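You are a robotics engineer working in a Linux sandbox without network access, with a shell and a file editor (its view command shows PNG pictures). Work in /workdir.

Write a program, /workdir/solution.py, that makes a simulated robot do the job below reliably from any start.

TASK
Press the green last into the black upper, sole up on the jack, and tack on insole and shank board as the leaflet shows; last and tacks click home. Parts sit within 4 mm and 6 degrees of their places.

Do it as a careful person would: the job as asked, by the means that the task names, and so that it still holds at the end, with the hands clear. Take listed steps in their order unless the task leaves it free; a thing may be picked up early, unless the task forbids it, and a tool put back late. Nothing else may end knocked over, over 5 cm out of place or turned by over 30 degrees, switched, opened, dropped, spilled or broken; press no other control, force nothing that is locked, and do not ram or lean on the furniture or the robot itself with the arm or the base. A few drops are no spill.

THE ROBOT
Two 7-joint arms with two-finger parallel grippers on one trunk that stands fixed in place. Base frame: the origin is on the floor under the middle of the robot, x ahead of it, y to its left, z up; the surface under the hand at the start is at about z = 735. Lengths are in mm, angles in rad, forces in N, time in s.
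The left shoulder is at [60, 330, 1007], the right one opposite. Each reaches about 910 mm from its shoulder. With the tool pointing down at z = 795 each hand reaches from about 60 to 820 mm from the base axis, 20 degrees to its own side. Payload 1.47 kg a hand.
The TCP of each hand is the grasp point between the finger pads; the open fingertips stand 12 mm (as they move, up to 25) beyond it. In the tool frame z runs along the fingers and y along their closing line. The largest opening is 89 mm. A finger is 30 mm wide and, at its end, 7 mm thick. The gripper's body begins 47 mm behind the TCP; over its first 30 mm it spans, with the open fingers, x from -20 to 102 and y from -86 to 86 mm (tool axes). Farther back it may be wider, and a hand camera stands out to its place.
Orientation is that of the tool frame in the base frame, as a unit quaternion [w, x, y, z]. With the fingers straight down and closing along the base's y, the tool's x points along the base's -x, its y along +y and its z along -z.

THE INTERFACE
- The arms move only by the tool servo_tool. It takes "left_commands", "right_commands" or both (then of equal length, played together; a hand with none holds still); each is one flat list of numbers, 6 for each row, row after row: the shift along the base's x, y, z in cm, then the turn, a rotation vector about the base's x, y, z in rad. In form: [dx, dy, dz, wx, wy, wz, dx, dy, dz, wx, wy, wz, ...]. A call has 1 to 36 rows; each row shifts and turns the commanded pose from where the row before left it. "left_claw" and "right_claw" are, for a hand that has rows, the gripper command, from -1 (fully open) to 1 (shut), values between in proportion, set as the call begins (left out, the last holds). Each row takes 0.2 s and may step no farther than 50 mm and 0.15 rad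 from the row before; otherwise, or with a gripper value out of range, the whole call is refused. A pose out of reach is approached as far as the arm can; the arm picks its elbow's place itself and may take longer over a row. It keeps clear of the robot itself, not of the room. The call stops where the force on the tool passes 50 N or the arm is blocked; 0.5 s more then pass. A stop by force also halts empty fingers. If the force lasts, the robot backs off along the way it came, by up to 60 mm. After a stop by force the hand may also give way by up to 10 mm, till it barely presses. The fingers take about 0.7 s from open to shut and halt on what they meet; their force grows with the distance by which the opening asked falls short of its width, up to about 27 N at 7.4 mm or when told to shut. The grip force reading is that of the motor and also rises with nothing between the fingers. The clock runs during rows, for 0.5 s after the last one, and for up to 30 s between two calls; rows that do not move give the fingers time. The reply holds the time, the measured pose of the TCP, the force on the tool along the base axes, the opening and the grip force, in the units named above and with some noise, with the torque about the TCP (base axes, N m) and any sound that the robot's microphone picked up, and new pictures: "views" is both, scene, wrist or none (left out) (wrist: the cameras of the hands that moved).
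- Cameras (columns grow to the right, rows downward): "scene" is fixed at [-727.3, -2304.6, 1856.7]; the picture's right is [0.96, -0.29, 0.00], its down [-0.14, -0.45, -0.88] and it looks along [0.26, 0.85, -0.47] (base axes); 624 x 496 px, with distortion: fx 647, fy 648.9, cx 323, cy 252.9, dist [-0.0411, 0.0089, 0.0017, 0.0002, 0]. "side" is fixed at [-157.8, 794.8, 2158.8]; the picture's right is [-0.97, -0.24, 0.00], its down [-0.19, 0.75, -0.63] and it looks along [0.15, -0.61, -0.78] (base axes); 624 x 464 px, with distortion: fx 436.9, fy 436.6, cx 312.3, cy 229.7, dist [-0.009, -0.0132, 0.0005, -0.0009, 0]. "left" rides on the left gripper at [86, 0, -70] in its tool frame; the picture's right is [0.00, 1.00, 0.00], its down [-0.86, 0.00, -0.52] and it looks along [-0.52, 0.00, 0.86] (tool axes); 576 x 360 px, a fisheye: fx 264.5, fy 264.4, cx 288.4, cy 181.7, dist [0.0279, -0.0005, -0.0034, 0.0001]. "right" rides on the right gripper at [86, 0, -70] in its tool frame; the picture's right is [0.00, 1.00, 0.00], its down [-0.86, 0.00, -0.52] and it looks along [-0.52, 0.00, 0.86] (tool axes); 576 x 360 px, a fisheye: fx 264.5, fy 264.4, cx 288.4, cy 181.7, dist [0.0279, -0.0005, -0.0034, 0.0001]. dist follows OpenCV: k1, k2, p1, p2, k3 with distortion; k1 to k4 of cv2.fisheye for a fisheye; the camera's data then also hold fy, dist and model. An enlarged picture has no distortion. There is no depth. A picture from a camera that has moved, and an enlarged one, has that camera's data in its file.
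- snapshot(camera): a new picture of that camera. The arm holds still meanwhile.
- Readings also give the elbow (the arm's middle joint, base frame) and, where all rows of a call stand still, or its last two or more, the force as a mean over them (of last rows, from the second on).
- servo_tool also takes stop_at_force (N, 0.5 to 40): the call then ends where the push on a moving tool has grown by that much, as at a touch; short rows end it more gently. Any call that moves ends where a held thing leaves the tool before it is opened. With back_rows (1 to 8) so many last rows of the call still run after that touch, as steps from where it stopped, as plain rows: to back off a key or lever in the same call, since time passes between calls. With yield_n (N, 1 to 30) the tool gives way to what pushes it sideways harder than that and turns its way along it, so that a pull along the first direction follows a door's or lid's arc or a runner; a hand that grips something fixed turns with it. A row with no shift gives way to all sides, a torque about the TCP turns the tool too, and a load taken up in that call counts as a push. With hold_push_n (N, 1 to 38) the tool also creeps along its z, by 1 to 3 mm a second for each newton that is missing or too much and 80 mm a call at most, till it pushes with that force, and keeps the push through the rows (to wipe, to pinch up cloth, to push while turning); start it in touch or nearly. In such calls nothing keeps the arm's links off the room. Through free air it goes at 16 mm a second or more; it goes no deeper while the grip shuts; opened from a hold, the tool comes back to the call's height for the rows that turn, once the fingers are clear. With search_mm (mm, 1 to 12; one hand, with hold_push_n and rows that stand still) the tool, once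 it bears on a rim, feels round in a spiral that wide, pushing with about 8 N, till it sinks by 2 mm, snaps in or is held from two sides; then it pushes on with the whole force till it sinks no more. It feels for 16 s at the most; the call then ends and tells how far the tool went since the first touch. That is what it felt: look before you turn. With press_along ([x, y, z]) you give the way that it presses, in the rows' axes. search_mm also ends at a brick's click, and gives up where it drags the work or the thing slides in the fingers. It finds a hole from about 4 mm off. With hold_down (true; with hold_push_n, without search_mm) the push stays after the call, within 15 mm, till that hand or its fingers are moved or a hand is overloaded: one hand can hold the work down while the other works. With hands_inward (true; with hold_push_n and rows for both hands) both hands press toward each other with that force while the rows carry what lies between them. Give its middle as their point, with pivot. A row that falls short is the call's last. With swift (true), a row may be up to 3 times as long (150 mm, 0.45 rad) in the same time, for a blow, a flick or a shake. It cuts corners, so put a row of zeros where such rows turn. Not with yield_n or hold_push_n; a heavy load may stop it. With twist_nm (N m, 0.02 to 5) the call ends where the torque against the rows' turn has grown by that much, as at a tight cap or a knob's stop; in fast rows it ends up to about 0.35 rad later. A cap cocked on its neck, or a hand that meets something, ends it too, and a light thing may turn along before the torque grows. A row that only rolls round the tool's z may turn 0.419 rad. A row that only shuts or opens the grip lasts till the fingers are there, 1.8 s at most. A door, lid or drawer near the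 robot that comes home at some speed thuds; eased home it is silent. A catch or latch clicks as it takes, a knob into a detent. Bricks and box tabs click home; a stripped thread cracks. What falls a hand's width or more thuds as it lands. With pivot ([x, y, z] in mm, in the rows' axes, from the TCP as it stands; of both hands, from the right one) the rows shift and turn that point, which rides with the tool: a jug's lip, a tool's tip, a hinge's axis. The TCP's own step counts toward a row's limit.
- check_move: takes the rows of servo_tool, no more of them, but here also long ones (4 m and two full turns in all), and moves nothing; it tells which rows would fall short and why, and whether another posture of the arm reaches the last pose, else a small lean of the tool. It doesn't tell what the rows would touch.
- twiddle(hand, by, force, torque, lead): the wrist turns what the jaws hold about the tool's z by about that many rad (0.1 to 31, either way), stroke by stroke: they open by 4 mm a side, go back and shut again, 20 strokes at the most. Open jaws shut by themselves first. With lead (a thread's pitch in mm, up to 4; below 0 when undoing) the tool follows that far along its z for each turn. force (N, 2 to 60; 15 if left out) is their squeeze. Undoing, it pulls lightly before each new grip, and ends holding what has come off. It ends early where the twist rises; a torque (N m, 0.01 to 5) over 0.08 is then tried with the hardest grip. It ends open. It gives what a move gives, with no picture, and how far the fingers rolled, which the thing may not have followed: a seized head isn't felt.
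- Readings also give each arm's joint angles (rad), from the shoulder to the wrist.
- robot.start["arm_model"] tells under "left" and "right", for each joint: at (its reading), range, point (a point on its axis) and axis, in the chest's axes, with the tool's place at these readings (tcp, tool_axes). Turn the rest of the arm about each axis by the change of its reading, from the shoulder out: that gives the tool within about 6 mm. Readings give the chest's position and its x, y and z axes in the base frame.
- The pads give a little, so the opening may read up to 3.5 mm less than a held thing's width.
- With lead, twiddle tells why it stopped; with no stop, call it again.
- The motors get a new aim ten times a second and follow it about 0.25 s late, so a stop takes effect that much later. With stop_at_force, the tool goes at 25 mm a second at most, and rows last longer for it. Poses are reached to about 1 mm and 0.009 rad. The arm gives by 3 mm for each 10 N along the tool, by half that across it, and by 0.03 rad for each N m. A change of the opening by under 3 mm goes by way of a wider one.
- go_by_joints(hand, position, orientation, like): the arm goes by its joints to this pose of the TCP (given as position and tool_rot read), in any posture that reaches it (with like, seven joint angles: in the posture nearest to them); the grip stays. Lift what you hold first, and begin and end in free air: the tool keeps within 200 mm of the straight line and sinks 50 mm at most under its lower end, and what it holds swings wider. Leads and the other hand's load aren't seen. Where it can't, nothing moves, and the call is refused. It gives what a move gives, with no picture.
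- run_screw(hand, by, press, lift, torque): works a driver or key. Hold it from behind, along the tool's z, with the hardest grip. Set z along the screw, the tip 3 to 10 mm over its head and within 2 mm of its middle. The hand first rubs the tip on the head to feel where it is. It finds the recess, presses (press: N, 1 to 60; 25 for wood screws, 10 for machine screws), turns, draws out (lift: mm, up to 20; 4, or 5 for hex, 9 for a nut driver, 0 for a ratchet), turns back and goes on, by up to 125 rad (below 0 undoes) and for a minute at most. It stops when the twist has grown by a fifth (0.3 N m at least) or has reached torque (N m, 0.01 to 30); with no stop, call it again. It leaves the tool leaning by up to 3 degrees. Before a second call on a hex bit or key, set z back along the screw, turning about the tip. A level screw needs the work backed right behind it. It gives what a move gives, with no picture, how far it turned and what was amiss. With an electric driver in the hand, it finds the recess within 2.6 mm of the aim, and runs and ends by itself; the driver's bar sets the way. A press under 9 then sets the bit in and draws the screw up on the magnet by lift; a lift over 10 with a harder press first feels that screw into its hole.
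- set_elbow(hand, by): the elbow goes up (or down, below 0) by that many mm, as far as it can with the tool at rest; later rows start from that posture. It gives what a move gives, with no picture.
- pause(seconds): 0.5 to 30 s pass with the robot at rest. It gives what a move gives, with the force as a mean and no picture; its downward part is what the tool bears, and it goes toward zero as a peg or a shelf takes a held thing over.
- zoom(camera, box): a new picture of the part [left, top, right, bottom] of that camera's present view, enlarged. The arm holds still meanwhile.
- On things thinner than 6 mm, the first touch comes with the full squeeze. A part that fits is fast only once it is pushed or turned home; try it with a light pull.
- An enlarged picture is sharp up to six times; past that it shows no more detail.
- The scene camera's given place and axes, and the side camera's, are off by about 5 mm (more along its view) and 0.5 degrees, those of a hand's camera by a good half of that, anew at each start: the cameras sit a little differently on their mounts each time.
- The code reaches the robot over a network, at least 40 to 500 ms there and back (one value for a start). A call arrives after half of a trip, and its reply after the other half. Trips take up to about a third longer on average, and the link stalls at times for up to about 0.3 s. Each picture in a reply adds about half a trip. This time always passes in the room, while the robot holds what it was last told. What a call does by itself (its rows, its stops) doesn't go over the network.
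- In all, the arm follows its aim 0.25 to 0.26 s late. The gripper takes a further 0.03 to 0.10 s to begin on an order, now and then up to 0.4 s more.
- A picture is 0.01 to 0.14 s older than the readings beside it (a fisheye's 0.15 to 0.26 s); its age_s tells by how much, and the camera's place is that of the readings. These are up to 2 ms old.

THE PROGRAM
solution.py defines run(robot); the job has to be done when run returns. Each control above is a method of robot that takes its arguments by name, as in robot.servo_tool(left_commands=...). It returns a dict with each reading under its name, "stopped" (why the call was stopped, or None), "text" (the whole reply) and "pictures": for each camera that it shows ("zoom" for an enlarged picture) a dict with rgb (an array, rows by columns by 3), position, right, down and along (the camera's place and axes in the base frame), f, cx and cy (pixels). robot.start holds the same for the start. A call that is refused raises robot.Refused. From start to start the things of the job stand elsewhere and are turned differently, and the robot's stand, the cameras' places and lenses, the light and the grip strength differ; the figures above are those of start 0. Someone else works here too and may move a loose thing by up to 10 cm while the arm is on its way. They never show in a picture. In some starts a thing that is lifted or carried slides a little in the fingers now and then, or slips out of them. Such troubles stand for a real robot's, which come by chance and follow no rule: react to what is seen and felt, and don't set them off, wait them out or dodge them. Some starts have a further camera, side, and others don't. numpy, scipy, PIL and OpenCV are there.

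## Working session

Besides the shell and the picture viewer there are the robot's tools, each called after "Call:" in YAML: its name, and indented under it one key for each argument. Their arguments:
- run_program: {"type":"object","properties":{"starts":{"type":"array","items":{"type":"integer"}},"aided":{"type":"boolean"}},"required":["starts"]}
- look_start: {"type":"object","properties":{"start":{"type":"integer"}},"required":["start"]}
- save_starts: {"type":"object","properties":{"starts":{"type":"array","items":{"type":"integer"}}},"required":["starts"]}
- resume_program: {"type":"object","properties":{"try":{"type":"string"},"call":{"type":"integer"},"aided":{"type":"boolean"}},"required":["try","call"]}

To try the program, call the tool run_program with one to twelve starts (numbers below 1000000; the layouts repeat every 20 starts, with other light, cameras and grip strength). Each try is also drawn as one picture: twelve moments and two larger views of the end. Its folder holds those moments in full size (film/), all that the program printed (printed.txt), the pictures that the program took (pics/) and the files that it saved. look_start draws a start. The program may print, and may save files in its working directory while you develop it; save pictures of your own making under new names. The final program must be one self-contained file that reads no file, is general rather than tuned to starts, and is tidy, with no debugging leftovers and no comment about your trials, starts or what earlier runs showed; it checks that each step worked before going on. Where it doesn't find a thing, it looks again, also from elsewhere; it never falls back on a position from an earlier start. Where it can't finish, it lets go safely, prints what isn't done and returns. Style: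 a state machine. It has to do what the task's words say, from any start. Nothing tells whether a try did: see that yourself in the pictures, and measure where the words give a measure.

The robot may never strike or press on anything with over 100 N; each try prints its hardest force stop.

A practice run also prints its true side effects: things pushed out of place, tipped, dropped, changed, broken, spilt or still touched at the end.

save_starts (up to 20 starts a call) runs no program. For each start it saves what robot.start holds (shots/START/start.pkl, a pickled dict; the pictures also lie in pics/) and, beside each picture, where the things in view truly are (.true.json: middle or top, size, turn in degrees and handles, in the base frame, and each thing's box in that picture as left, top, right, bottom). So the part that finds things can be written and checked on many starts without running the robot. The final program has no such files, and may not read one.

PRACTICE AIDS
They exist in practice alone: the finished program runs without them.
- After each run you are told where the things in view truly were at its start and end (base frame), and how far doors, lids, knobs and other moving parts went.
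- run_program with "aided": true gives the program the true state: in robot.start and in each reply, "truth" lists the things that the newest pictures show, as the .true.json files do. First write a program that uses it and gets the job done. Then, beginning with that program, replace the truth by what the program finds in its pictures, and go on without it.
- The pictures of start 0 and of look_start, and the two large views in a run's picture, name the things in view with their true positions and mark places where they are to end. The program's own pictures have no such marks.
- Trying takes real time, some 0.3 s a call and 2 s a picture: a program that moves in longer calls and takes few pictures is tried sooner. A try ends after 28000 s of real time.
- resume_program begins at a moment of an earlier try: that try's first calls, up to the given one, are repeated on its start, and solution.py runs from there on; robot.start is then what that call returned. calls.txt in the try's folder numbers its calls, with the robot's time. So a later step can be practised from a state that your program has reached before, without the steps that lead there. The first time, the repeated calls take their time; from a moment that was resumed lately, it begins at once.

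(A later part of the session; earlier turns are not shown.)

```bash
cd /workdir; ls; ls src dev; wc -l src/*; cat dev/build.sh
```

```text
bak
dev
pics
runs
shots
solution.py
src
start0
tab.py
tmp
dev:
base.py
build.sh
dbg.py
e1.py
e10.py
e11.py
e12.py
e13.py
e2.py
e3.py
e4.py
e5.py
e6.py
e7.py
e8.py
e9.py
ed.py
fake.py
flip.py
geo.py
kin.py
lib0.py
mkshapes.py
model.py
mont.py
p.sh
vs.py
ways.py

src:
10_geometry.py
20_shapes.py
21_sight.py
22_tables.py
22b_obstacles.py
23_parts.py
24_finding.py
25_hand.py
30_arm.py
35_cell.py
38_grips.py
40_job.py
  145 src/10_geometry.py
  156 src/20_shapes.py
  158 src/21_sight.py
   29 src/22_tables.py
   39 src/22b_obstacles.py
   95 src/23_parts.py
  187 src/24_finding.py
   50 src/25_hand.py
  332 src/30_arm.py
   29 src/35_cell.py
   45 src/38_grips.py
  597 src/40_job.py
 1862 total
#!/bin/bash
# build.sh [final | RUN CALL [STATE [STOP]]]
cd /workdir
if [ "$1" = final ]; then cat src/*.py > solution.py
else cat src/*.py dev/dbg.py > solution.py
  if [ -n "$1" ]; then python - "$@" <<'P' >> solution.py
import sys,glob,base64
a=sys.argv[1:]+['','']; f=glob.glob('/workdir/runs/%s*/s%04d.bin'%(a[0],int(a[1])))[0]
print('def run(robot): resume(robot,%r,%d,%r,%r)'%(base64.b64encode(open(f,'rb').read()).decode(),int(a[1]),a[2] or None,a[3] or None))
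P
  fi
fi
python -c "exec(open('/workdir/solution.py').read())" && wc -l solution.py
```

```bash
cd /workdir; cat src/40_job*
```

```text
# ---------------------------------------------------------------- the job

State = enum.Enum("State", """SURVEY CALIBRATE NEXT PICK_SHOE TURN_SHOE SEAT_SHOE CHECK_UPPER PRESS_LAST PICK_SHEET LAY_SHEET
                              CHECK_SHEET FIND_TACK PICK_TACK MOVE_TACK DRIVE_TACK PRESS_TACK INSPECT RECOVER
                              GIVE_UP DONE""")

STRAYS = Tack("clearing of the jack", 0, 0)  # tacks that lie where the shoe would cover them are first laid aside
ABOVE = [(0, 0), (12, 180), (25, 180)]
PATIENCE = 10  # troubles with one part before giving up


class Job:
    """Each state is a method that returns the next state, or raises Trouble, which leads to RECOVER."""

    def __init__(self, robot):
        self.cell = Cell(robot)
        self.left, self.right = self.cell.arms
        self.blocks = self.cell.blocks
        self.todo = [STRAYS, UPPER, LAST, INSOLE, SHANK, *TACKS]
        self.troubles = collections.Counter()
        self.uncalibrated = [self.right, self.left]
        self.views, self.rounds, self.heads, self.seen = [], 0, [], {}
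        self.jack = self.plan = self.seat = self.tack = None

    def run(self):
        state = State.SURVEY
        while state is not State.DONE:
            try:
                state = getattr(self, state.name.lower())()
            except (Trouble, ValueError, cv2.error) as trouble:
                print(f"{state.name}: {trouble}")
                state = State.DONE if state is State.GIVE_UP else State.RECOVER

    @property
    def part(self):
        return self.todo[0] if self.todo else None

    @property
    def holder(self):
        return next((arm for arm in self.cell.arms if arm.grip), None)

    def finished(self):
        print(f"done: {self.todo.pop(0).name}")
        return State.NEXT

    def next(self):
        if self.jack is None:
            return State.SURVEY
        if self.uncalibrated:
            return State.CALIBRATE
        if self.part is None:
            return State.INSPECT
        return {Shoe: State.PICK_SHOE, Sheet: State.PICK_SHEET, Tack: State.FIND_TACK}[type(self.part)]

    # -- looking round

    def look_round(self):
        """Wide views of the bench, from other places each time, and the spots in them that may be tacks."""
        shift = np.array([(0, 0, 0), (-70, 50, 0), (50, -60, 0)][self.rounds % 3])
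        self.rounds, views = self.rounds + 1, []
        for arm in self.cell.arms:
            arm.park()
        for arm, places in ((self.left, ((450, 400, 0), (680, 280, 25), (480, 170, 0))),
                            (self.right, ((450, -280, 0), (680, -120, 25), (480, -30, 0)))):
            for x, y, tilt in places:
                target = shift + [x, y, BENCH]
                if arm.aim(target, 400, [(tilt, 180), (tilt + 15, 180)]):
                    views.append(arm.picture(target, 400))
            arm.park()
        self.views, self.plan = views, Plan(views, np.array([560, 0, BENCH]), 620, 4.0)
        spots = [(np.linalg.norm(pixel - view.centre), view.on_plane(pixel, (BENCH + 10) * Z))
                 for view in views for pixel, _ in find_heads(view, BENCH)]
        self.heads = []
        for _, spot in sorted(spots, key=first):
            if all(np.linalg.norm(spot - other) > 15 for other in self.heads):
                self.heads.append(spot)

    def leads(self, pattern, level, least):
        """The poses at which the wide views show something like the pattern, best first."""
        if not self.views:
            self.look_round()
        found = [pattern.search(view, view.on_plane(view.centre, level * Z), 320) for view in self.views]
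        poses = []
        for score, pose in sorted(found, key=first, reverse=True):
            if score > least and all(pose.off(other)[0] > 40 for other in poses):
                poses.append(pose)
        return poses

    def places(self, part):
        """Where to look for a shoe or a sheet: first where it was last seen, then by the wide views."""
        if part in self.seen:
            yield self.seen.pop(part)
        if isinstance(part, Sheet):
            yield from self.leads(part.pattern, BENCH + RAILS + THICK, 0.55)
        else:
            yield from (pose for pose in self.leads(part.pattern, BENCH, 0.4) if pose.off(self.jack)[0] > 45)

    def survey(self):
        """Finds the jack and what stands in the arms' way. Till then the bench is taken to be full of things."""
        self.blocks["bench"] = [Block(Pose(), (150, 1100), (-1000, 1000), (0, BENCH + 90))]
        self.blocks["leaflets"] = [Block(Pose(BENCH * Z), (540, 1100), (-1000, 1000), (0, 270), LEAN)]
        for rough in self.leads(JACK, BENCH, 0.45):
            self.blocks["leaflets"] = self.plan.leaflets(rough.p[0] + 130) or self.blocks["leaflets"]
            view = self.left.look(rough.p, 170, 300, ABOVE)[0]
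            score, jack = JACK.search(view, rough.p, 25, heading(rough.R[:, 0]), 12)
            if score > 0.55:
                break
        else:
            raise Trouble("the jack is not in sight")
        self.jack = jack
        self.blocks.update(jack_blocks(jack))
        for shoe in (UPPER, LAST):
            for rough in itertools.islice(self.places(shoe), 1):
                self.seen[shoe] = rough
                self.blocks[shoe] = shoe.blocks(shoe.resting(rough.p, heading(rough.R[:, 0]), 180))
        self.blocks["bench"] = [Block(Pose(), (150, 1100), (-1000, 1000), (0, BENCH + 25))]
        self.left.park()
        return State.NEXT

    def calibrate(self):
        """Learns how a camera sits on its hand, from the holes of the two sheets seen from many sides."""
        arm, sheets = self.uncalibrated[0], {}
        for sheet in (INSOLE, SHANK):
            for rough in itertools.islice(self.places(sheet), 1):
                self.seen[sheet], sheets[sheet] = rough, []
        if INSOLE not in sheets:
            raise Trouble("the insole is not in sight")
        target = self.seen[INSOLE] @ [-10, -35, 0]
        for tilt, azimuth, distance, roll in ((0, 0, 300, 0), (35, 90, 240, 0), (30, 135, 240, 70), (35, 180, 240, -60),
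                                              (30, -90, 240, 0), (0, 0, 200, 0), (25, 0, 240, 0)):
            directions = [(tilt, azimuth * arm.side), (tilt - 12, azimuth * arm.side)]
            if arm.aim(target, distance, directions, rolls=arm.side * np.array([roll, roll / 2, 30, -30])):
                view = arm.picture(target, 125)
                for sheet, sightings in sheets.items():
                    rough = self.seen[sheet]
                    score, pose = sheet.pattern.best(view, rough.p, 20, 1.5, [heading(rough.R[:, 0])])
                    sightings += sight_holes([view], pose, sheet.holes, 5) if score > 0.55 else []
        arm.park()
        sheets = {sheet: sightings for sheet, sightings in sheets.items() if len(sightings) >= 3 * len(sheet.holes)}
        if INSOLE not in sheets:
            raise Trouble("the insole's holes were seen too seldom")
        mount, miss = fit_mount(list(sheets.values()), [self.seen[sheet] for sheet in sheets])
        if miss > 0.5:
            raise Trouble(f"the views of the {arm.name} camera do not agree")
        self.uncalibrated.pop(0).mount = mount
        return State.NEXT

    # -- upper and last

    def find_shoe(self, shoe):
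        for rough in self.places(shoe):
            arm = self.cell.nearer(rough.p)[0]
            arm.other.park()
            views = arm.look(np.r_[rough.p[:2], BENCH + 35], 170, 310, ABOVE,
                             [(40, 90 * arm.side), (28, 90 * arm.side)], [(40, 180), (28, 180), (30, 135 * arm.side)])
            agree, pose = fit_lying_shoe(shoe, views, rough)
            if agree > 0.7:
                self.blocks[shoe] = shoe.blocks(pose)
                return pose
        raise Trouble(f"the {shoe.name} is not where it was seen")

    def measure_shoe(self, arm, *directions):
        """Fits the shoe in a hand to views from the other one, of which the first shows its profile."""
        shoe, held = arm.grip.part, arm.grip.held
        views = arm.other.look(arm.pose @ held @ shoe.solid.middle, 165, 300, *directions)
        swung = [arm.pose @ Pose(R=turn(Y, swing)) @ held for swing in range(-48, 49, 6)]
        guesses = arm.pose @ held, max(match_shoe(shoe, views[0], swung, 25), key=first)[1]
        agree, pose = max((fit_shape(shoe.solid, views, guess, [8, 8, 8, 5, 5, 5]) for guess in guesses), key=first)
        if agree < 0.55 or len(views) < 2:
            raise Trouble(f"the {shoe.name} cannot be made out in the {arm.name} hand")
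        arm.grip = arm.grip._replace(held=arm.pose.inv @ pose)

    def pick_shoe(self):
        """A shoe that stands on its sole is taken by the left hand, to be turned over."""
        shoe = self.part
        pose = self.find_shoe(shoe)
        if pose.R[2, 2] > 0.9:
            arm, tools = self.left, [pose @ shoe.give @ Pose(R=turn(Z, end) @ DOWNWARD) for end in (0, 180)]
        else:
            raise Trouble(f"the {shoe.name} lies on its side")
        arm.other.park()
        tool = next((t for t in tools if arm.reaches(t.shifted(70 * Z), 8) is not None), None)
        if tool is None:
            raise Trouble(f"the {shoe.name} is out of reach")
        arm.claw(OPEN)
        arm.travel(tool.shifted(70 * Z))
        agree, now = fit_shape(shoe.solid, [arm.picture(pose.p, 170)], pose, [4, 4, 0.3, 0.3, 0.3, 3], reach=(8, 4, 3))
        if agree < 0.45 or now.off(pose)[0] > 6:
            raise Trouble(f"the {shoe.name} has been moved")
        if arm.feel(tool, 6, step=8):
            raise Trouble(f"the fingers met something on their way to the {shoe.name}")
        arm.take(shoe, pose, 0)
        del self.blocks[shoe]
        arm.rise(120)
        return State.TURN_SHOE

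    def turn_shoe(self):
        """The left hand holds the shoe out on its side, and the right one takes it by the sole."""
        shoe, giver, taker = self.part, self.left, self.right
        source = giver.grip.source
        offers = [Pose([x, y, z], turn(X, -90)) for z in (960, 990) for y in (source.p[1] - 70, 90, 30)
                  for x in (np.clip(source.p[0], 420, 520), 470)]
        for offer in offers:
            if (giver.reaches(offer @ giver.grip.held.inv, 20) is not None
                    and all(taker.posture(offer @ Pose(shoe.take - back * Z)) is not None for back in (0, 90))):
                break
        else:
            raise Trouble(f"there is no room to turn the {shoe.name} over")
        giver.carry(offer @ giver.grip.held.inv)
        taker.claw(OPEN)
        self.measure_shoe(giver, [(25, -90), (38, -90)], [(75, -90), (62, -90), (70, -120)])
        if (giver.pose @ giver.grip.held).off(offer)[1] > 5:
            giver.glide(offer @ giver.grip.held.inv, step=15, swing=0.06)
        pose = giver.pose @ giver.grip.held
        tool = pose @ Pose(shoe.take)
        taker.travel(tool @ Pose(-80 * Z))
        if taker.feel(tool, 6, step=8):
            raise Trouble(f"the right hand met the {shoe.name} too soon")
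        taker.take(shoe, pose, 0, source)
        giver.release(OPEN)
        giver.glide(giver.pose @ Pose(-110 * Z), step=25)
        giver.park()
        return State.SEAT_SHOE

    def seat_shoe(self):
        """Lowers the upper onto the jack, or the last into the upper till the fingers meet its rim."""
        shoe, arm, goal = self.part, self.right, self.jack @ SHOE_ON_JACK
        arm.carry(goal.shifted(120 * Z) @ arm.grip.held.inv)
        self.measure_shoe(arm, [(80, 90), (68, 90)], [(50, 90), (50, 120)])
        tool = goal @ arm.grip.held.inv
        arm.glide(tool.shifted(110 * Z), step=15, swing=0.06)
        arm.trim(tool.shifted(110 * Z))
        arm.feel(tool.shifted(-4 * Z), 4, step=6)
        if arm.pose.p[2] - tool.p[2] > (8 if shoe is UPPER else 32):
            raise Trouble(f"the {shoe.name} met something {arm.pose.p[2] - tool.p[2]:.0f} mm over its seat")
        arm.release(OPEN)
        self.blocks["shoe"] = UPPER.blocks(goal)
        arm.rise(70)
        return State.CHECK_UPPER if shoe is UPPER else State.PRESS_LAST

    def check_upper(self):
        goal = self.jack @ SHOE_ON_JACK
        self.right.park()
        views = self.left.look(goal @ [0, 0, 30], 165, 300, [(55, 90), (45, 120)], ABOVE)
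        agree, pose = fit_shape(UPPER.solid, views, goal, [5, 5, 3, 3, 3, 3])
        far, turned = pose.off(goal)
        if agree < 0.55 or far > 6 or turned > 6:
            raise Trouble("the upper does not sit on the jack")
        return self.finished()

    def measure_holes(self, holes, pose):
        """The pose of the last or of a sheet on it, by its holes: seen from above and from the left."""
        target = pose @ [-10, 0, 0]
        views = self.right.look(target, 105, 220, ABOVE) + self.left.look(target, 105, 260, [(50, 90), (50, 120), (60, 90)])
        sightings = sight_holes(views, pose, holes, 9)
        if len(sightings) > len(holes):
            pose, miss = fit_holes(sightings, pose, rise=4, tilt=1.5)
            if miss < 1.2:
                return pose
        raise Trouble(f"the holes of the {self.part.name} do not show where they should")

    def press_last(self):
        arm, seat = self.right, self.jack @ SEAT_ON_JACK
        tool = seat @ Pose([-45, 0, tip_reach(0)], DOWNWARD)
        arm.claw(0)
        arm.carry(tool.shifted(45 * Z))
        clicked = arm.press(tool.shifted(-10 * Z))
        arm.rise(60)
        arm.claw(OPEN)
        self.seat = self.measure_holes(LAST_HOLES, seat)
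        if not clicked and self.seat.p[2] > seat.p[2] + 2:
            raise Trouble("the last has not gone home")
        return self.finished()

    # -- insole and shank board

    def find_sheet(self, sheet):
        for rough in self.places(sheet):
            views = self.right.look(rough @ sheet.points.mean(0), 145, 260, ABOVE, [(30, -90), (30, 180), (30, -135)])
            score, pose = sheet.pattern.search(views[0], rough.p, 30, heading(rough.R[:, 0]), 12)
            sightings = sight_holes(views, pose, sheet.holes, 10) if score > 0.6 else []
            if len(sightings) > len(sheet.holes):
                pose, miss = fit_holes(sightings, pose, rise=15, tilt=2)
                if miss < 1.2:
                    return pose
        raise Trouble(f"the {sheet.name} is not where it was seen")

    def pick_sheet(self):
        """Takes the sheet by its edges with a light squeeze, the fingertips a little below it."""
        sheet, arm = self.part, self.right
        pose = self.find_sheet(sheet)
        tool = pose @ Pose([sheet.GRIP, sheet.centre, tip_reach(sheet.width) - THICK - 2.5], DOWNWARD)
        arm.claw(sheet.width + 16)
        arm.travel(tool.shifted(60 * Z))
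        arm.glide(tool.shifted(14 * Z), step=15)
        if find_hole(arm.picture(pose.p, 22), pose.p, 3) is None:
            raise Trouble(f"the {sheet.name} has been moved")
        if not arm.feel(tool, 2, step=3):
            arm.trim(tool)
        elif arm.pose.p[2] > tool.p[2] + 4:
            raise Trouble(f"the fingers met something on their way to the {sheet.name}")
        arm.take(sheet, pose, sheet.width - 5)
        arm.rise(30, step=10)
        arm.rise(max(40, self.seat.p[2] + 60 - arm.pose.p[2] + tip_reach(arm.gap)), step=30)
        return State.LAY_SHEET

    def lay_sheet(self):
        """Brings the sheet's holes over those of the last, sets it down and lets go."""
        sheet, arm, goal = self.part, self.right, self.seat @ self.part.on_seat
        held = arm.grip.held
        arm.carry(goal.shifted(45 * Z) @ held.inv)
        self.left.aim(goal @ [-10, 0, 0], 260, [(55, 90), (55, 120), (65, 90)])
        arm.glide(goal.shifted(16 * Z) @ held.inv, step=15)
        for leeway in (12, 3, 3, 3):
            pose = arm.pose @ held
            sightings = sight_holes([self.left.picture(pose @ [-10, 0, 0], 105)], pose, sheet.holes, leeway)
            for hole in sheet.holes[:2]:
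                sightings += sight_holes([arm.picture(pose @ hole, 16 + leeway)], pose, [hole], leeway)
            if len(sightings) < 3:
                raise Trouble(f"the {sheet.name} cannot be made out in the hand")
            pose, miss = fit_holes(sightings, pose, rise=2, tilt=2)
            if miss > 1.5:
                raise Trouble(f"the holes of the {sheet.name} do not fit together")
            held = arm.pose.inv @ pose
            if leeway < 12 and np.linalg.norm((pose @ sheet.holes - goal @ sheet.holes)[:, :2], axis=1).max() < 0.7:
                break
            arm.trim(goal.shifted(6 * Z) @ held.inv)
        if arm.feel(arm.pose.shifted(-9 * Z), 2, step=1.5):
            arm.rise(0.6)
        arm.release(arm.gap + 12)
        arm.rise(60)
        arm.claw(OPEN)
        return State.CHECK_SHEET

    def check_sheet(self):
        sheet, goal = self.part, self.seat @ self.part.on_seat
        pose = self.measure_holes(sheet.holes, goal)
        miss = np.linalg.norm((pose @ sheet.holes - goal @ sheet.holes)[:, :2], axis=1).max()
        if miss > 2.5:
            self.seen[sheet] = pose
            raise Trouble(f"the {sheet.name} lies {miss:.1f} mm off")
        return self.finished()

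    # -- tacks

    def loose_heads(self):
        """The spots that may be loose tacks: not printed on a leaflet and, while clearing the jack, close to it."""
        spots = [p for p in self.heads if not any(block.shades(p) for block in self.blocks["leaflets"])]
        if self.part is STRAYS:
            return [p for p in spots if self.blocks["plate"][0].distance(p[None])[0] < 40]
        return spots

    def find_tack(self):
        """Looks closely at one spot: from above, which also shows what stands round the tack, and from its side."""
        if self.part is STRAYS and self.views and not self.loose_heads():
            return self.finished()
        if not (self.views and self.loose_heads()):
            self.look_round()
            if not self.loose_heads() and self.part is not STRAYS:
                raise Trouble("no loose tack is in sight")
            return State.FIND_TACK
        spot = self.loose_heads()[0]
        self.heads = [p for p in self.heads if p is not spot]
        self.blocks.pop("relief", None)
        for arm in self.cell.nearer(spot):
            arm.other.park()
            arm.claw(OPEN)
            if arm.aim(spot, 230, ABOVE):
                break
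        else:
            return State.FIND_TACK
        wide = arm.picture(spot, 135)
        head = find_head(wide, spot, 70)
        if head is None:
            return State.FIND_TACK
        spot = wide.on_plane(head[0], spot)
        if angle(wide.pose.p - spot, Z) > 8 and arm.aim(spot, 230, ABOVE):
            wide = arm.picture(spot, 135)
        above, plan = arm.picture(spot, 42), Plan([wide], np.r_[spot[:2], BENCH], 130, 0.6)
        for azimuth in sorted(range(-180, 180, 45), key=lambda a: plan.screen(a) + abs(a - 120 * arm.side) / 1000)[:5]:
            if arm.aim(spot, 230, [(30, azimuth)]):
                tack = fit_tack([above, arm.picture(spot, 48)], spot, 22)
                if tack is not None:
                    break
        else:
            return State.FIND_TACK
        floor = (tack @ SPOOL.middle)[2] - FLANGE
        if floor < BENCH + 5:
            floor, self.blocks["relief"] = BENCH, plan.relief(wide, tack)
        elif self.blocks["plate"][0].distance(tack.p[None])[0] < 10:
            floor = BENCH + PLATE
        self.tack = tack, floor
        return State.PICK_TACK

    def room_for(self, tool, opening, floor=BENCH):
        """How far the hand stays from everything but the floor under its fingertips."""
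        points, without = tool @ hand_points(int(opening)), ["bench"] + ["plate"] * (floor > BENCH + 9)
        room = self.cell.distance(points[points[:, 2] < floor + 26], without).min()
        return room if room < 1 else self.cell.distance(points, without).min()

    def choose_way(self, tack, floor):
        """The best grip for which there is room, with the arm for it and its posture over the tack; or None.

        After troubles the choice is a little random, so that the same one is not made over and over.
        """
        def cost(way):
            return way.cost - 10 * (way.ready and self.part is not STRAYS) + np.random.rand() * self.troubles[self.part] / 3

        best = np.inf, None
        for least, way in sorted(((cost(way), way) for way in tack_ways(tack, floor)), key=first):
            if least >= best[0]:
                break
            room = self.room_for(way.tool, way.opening, floor)
            room = room if room < 1.2 else min(room, self.room_for(way.tool, way.width, floor) + 0.5, 4)
            found = room >= 1.2 and least + 4 - room < best[0] and self.hover([way.tool])
            if found:
                best = least + 4 - room, (way, *found)
        return best[1]

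    def hover(self, tools):
        """An arm that can be at these poses and above them, with its posture over the first; or None."""
        for arm in self.cell.nearer(tools[0].p):
            joints = arm.posture(tools[0].shifted(70 * Z))
            if joints is not None and arm.follow(tools, joints):
                return arm, joints
        return None

    def pick_tack(self):
        """Takes the tack so that it can be driven or, failing that, so that it can be laid somewhere better."""
        tack, floor = self.tack
        choice, middle = self.choose_way(tack, floor), tack @ SPOOL.middle
        self.blocks.pop("relief", None)
        if choice is None:
            raise Trouble("the fingers cannot get at the tack")
        way, arm, joints = choice
        arm.other.park()
        arm.claw(way.opening)
        arm.travel(way.tool.shifted(70 * Z), joints)
        arm.glide(way.tool.shifted(26 * Z), step=15)
        arm.trim(way.tool.shifted(26 * Z))
        if find_head(arm.picture(middle, 25), middle, 6) is None:
            raise Trouble("the tack has been moved")
        if tack.R[2, 0] < -0.9:
            arm.feel(way.tool, 2, step=3)
        elif arm.feel(way.tool.shifted(-2.5 * Z), 2, step=3):
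            arm.rise(0.5 + tip_reach(way.width) - tip_reach(way.opening))
        if arm.pose.p[2] > way.tool.p[2] + 4.5:
            raise Trouble("the fingers met something on their way to the tack")
        arm.take(self.part, tack, 0)
        if way.ready:
            arm.grip.held.p[1] = 0
        arm.rise(30, step=10)
        arm.rise(90)
        self.heads = [p for p in self.heads if np.linalg.norm((p - middle)[:2]) > 14]
        return State.DRIVE_TACK if way.ready and self.part is not STRAYS else State.MOVE_TACK

    def move_tack(self):
        """Lays the tack on a bare part of the bench, turned so that it can be taken ready for driving."""
        arm = self.holder
        held, source = arm.grip.held, arm.grip.source
        room = ndimage.distance_transform_edt(self.plan.mat) * self.plan.grain
        spots = self.plan.points[::3, ::3][room[::3, ::3] > 30] + FLANGE * Z
        worth = np.minimum(room[::3, ::3][room[::3, ::3] > 30], 55) - np.linalg.norm(spots - source.p, axis=1) / 25
        free = (self.cell.distance(spots, without=["bench"]) > 55) & (cdist(spots, self.heads + [source.p]).min(1) > 50)
        for spot, yaw in itertools.product(spots[free][np.argsort(-worth[free])][:120:3], (180, 135, 225, 90, 270)):
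            tack = tack_pose(spot, turn(Z, yaw) @ X)
            R = turn(Z, yaw - heading(source.R[:, 0])) @ (source @ held.inv).R
            tool = Pose(np.r_[(tack.p - R @ held.p)[:2], BENCH - (arm.skin(1) @ R[2]).min()], R)
            again = next(tack_ways(tack, BENCH)).tool
            if (min(self.room_for(tool, arm.gap + 14), self.room_for(again, 26)) > 20 and self.hover([again])
                    and all(arm.posture(tool.shifted(up * Z)) is not None for up in (0, 70))):
                break
        else:
            raise Trouble("there is no bare place for the tack")
        arm.travel(tool.shifted(70 * Z))
        arm.glide(tool.shifted(20 * Z), step=15)
        arm.set_down(tool.shifted(-3 * Z), arm.gap + 14)
        self.heads.insert(0, spot)
        self.troubles[self.part] += 0.5
        return State.FIND_TACK if self.troubles[self.part] < PATIENCE else State.GIVE_UP

    def drive_tack(self):
        """Brings the pin over its hole, as both cameras see them, and pushes the tack home."""
        arm, hole = self.holder, self.seat @ self.part.hole
        held = arm.grip.held
        upright = held.R[2, 0] > 0.7

        def over(R, height):
            return Pose(hole + height * Z - R @ (held @ (PIN * X)), R)

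        arm.other.park()
        for azimuth in arm.side * (np.array([0, 20, -20, 40, -40]) + (20 if upright else 90)):
            R = pin_down(held, azimuth)
            joints = arm.reaches(over(R, 50), 12)
            if joints is not None and arm.follow([over(R, -PIN)], joints):
                break
        else:
            raise Trouble("the hand cannot get over the hole")
        arm.travel(over(R, 50), joints)
        sides = [sorted((azimuth + by, azimuth - by), key=lambda a: np.cos(np.radians(a))) for by in (115, 135, 90, 60)]
        arm.glide(over(R, 18), step=15)
        if not arm.other.aim(hole + 10 * Z, 210, [(tilt, a) for tilt in (60, 50) for pair in sides for a in pair]):
            raise Trouble("the other camera cannot get a view of the hole")
        arm.feel(over(R, 7), 2, step=3)
        for _ in range(5):
            views = [arm.picture(hole + 12 * Z, 24), arm.other.picture(hole + 12 * Z, 26)]
            held = fit_held_tack(views, arm.pose, held)
            pixels = [find_hole(view, hole, 4.5) for view in views]
            if held is None or any(pixel is None for pixel in pixels):
                raise Trouble("the pin or its hole cannot be made out")
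            hole = triangulate(views, pixels)
            askew = angle(arm.pose.R @ held.R[:, 0], -Z)
            if askew < 6 and np.linalg.norm((arm.pose @ held @ (PIN * X) - hole)[:2]) < 0.7:
                break
            R = R if askew < 6 else pin_down(held, azimuth)
            arm.trim(over(R, 6))
        home = arm.pose.shifted((over(R, -PIN).p[2] - arm.pose.p[2]) * Z)
        clicks = self.cell.clicks
        arm.feel(home.shifted(-2 * Z), 5, step=2.5)
        if arm.pose.p[2] > home.p[2] + 8:
            raise Trouble(f"the pin stopped {arm.pose.p[2] - home.p[2]:.0f} mm short")
        clicked = self.cell.clicks > clicks or arm.press(home.shifted(-6 * Z))
        arm.release(28)
        arm.glide(arm.pose @ Pose(-45 * Z), step=15)
        arm.rise(50)
        self.seat = self.seat.shifted((hole - self.seat @ self.part.hole) * [1, 1, 0])
        self.blocks[self.part] = [Block(Pose(hole), (-7, 7), (-7, 7), (0, 18))]
        return self.finished() if clicked else State.PRESS_TACK

    def press_tack(self):
        """Presses on the head of a tack that stands in its hole."""
        hole = self.seat @ self.part.hole
        tool = Pose(hole + (HEAD + tip_reach(0)) * Z, DOWNWARD)
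        arm = self.hover([tool])[0]
        arm.other.park()
        arm.claw(0)
        arm.travel(tool.shifted(50 * Z))
        clicked = arm.press(tool.shifted(-8 * Z))
        proud = arm.pose.p[2] - tool.p[2]
        arm.rise(60)
        if not clicked and abs(proud) > 2:
            raise Trouble(f"the tack stands {proud:.0f} mm proud")
        return self.finished()

    # -- the end

    def inspect(self):
        """Sees that each tack's head sits on its sheet, and takes the hands away."""
        self.left.park()
        self.right.claw(OPEN)
        views = self.right.look(self.seat @ [-10, 0, 10], 115, 240, ABOVE, [(45, -90), (40, -135)])
        self.right.park()
        for tack in TACKS:
            middle = self.seat @ tack.hole + HEAD / 2 * Z
            heads = [find_head(view, middle, 14) for view in views]
            if len(views) < 2 or any(head is None for head in heads):
                print(f"not seen in its place: {tack.name}")
            else:
                print(f"{tack.name}: {np.round(triangulate(views, [pixel for pixel, _ in heads]) - middle, 1)} mm from its place")
        return State.DONE

    def recover(self):
        """Draws the hands back. A hand that still holds its part tries again; otherwise the part is looked for anew."""
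        self.troubles[self.part] += 1
        self.blocks.pop("relief", None)
        if self.troubles[self.part] > PATIENCE:
            return State.GIVE_UP
        for arm in self.cell.arms:
            if not arm.grip or not arm.holds():
                arm.withdraw()
        arm = self.holder
        if arm is None:
            self.views, self.seen = [], {}
            return State.NEXT
        arm.rise(40)
        arm.other.park()
        if isinstance(self.part, Shoe):
            return State.TURN_SHOE if arm is self.left else State.SEAT_SHOE
        return State.LAY_SHEET if isinstance(self.part, Sheet) else State.MOVE_TACK

    def give_up(self):
        """Puts down what is held where it was taken, and says what is left."""
        print("not done:", ", ".join(part.name for part in self.todo) or "the last look")
        for arm in self.cell.arms:
            if arm.grip:
                R = frame(arm.pose.R[:, 0], -Z) if arm.pose.R[2, 2] < -0.5 else DOWNWARD
                tool = Pose(np.r_[arm.grip.source.p[:2], BENCH + 20], R)
                arm.travel(tool.shifted(170 * Z))
                arm.set_down(tool, OPEN)
            arm.park()
        return State.DONE


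def run(robot):
    Job(robot).run()
```

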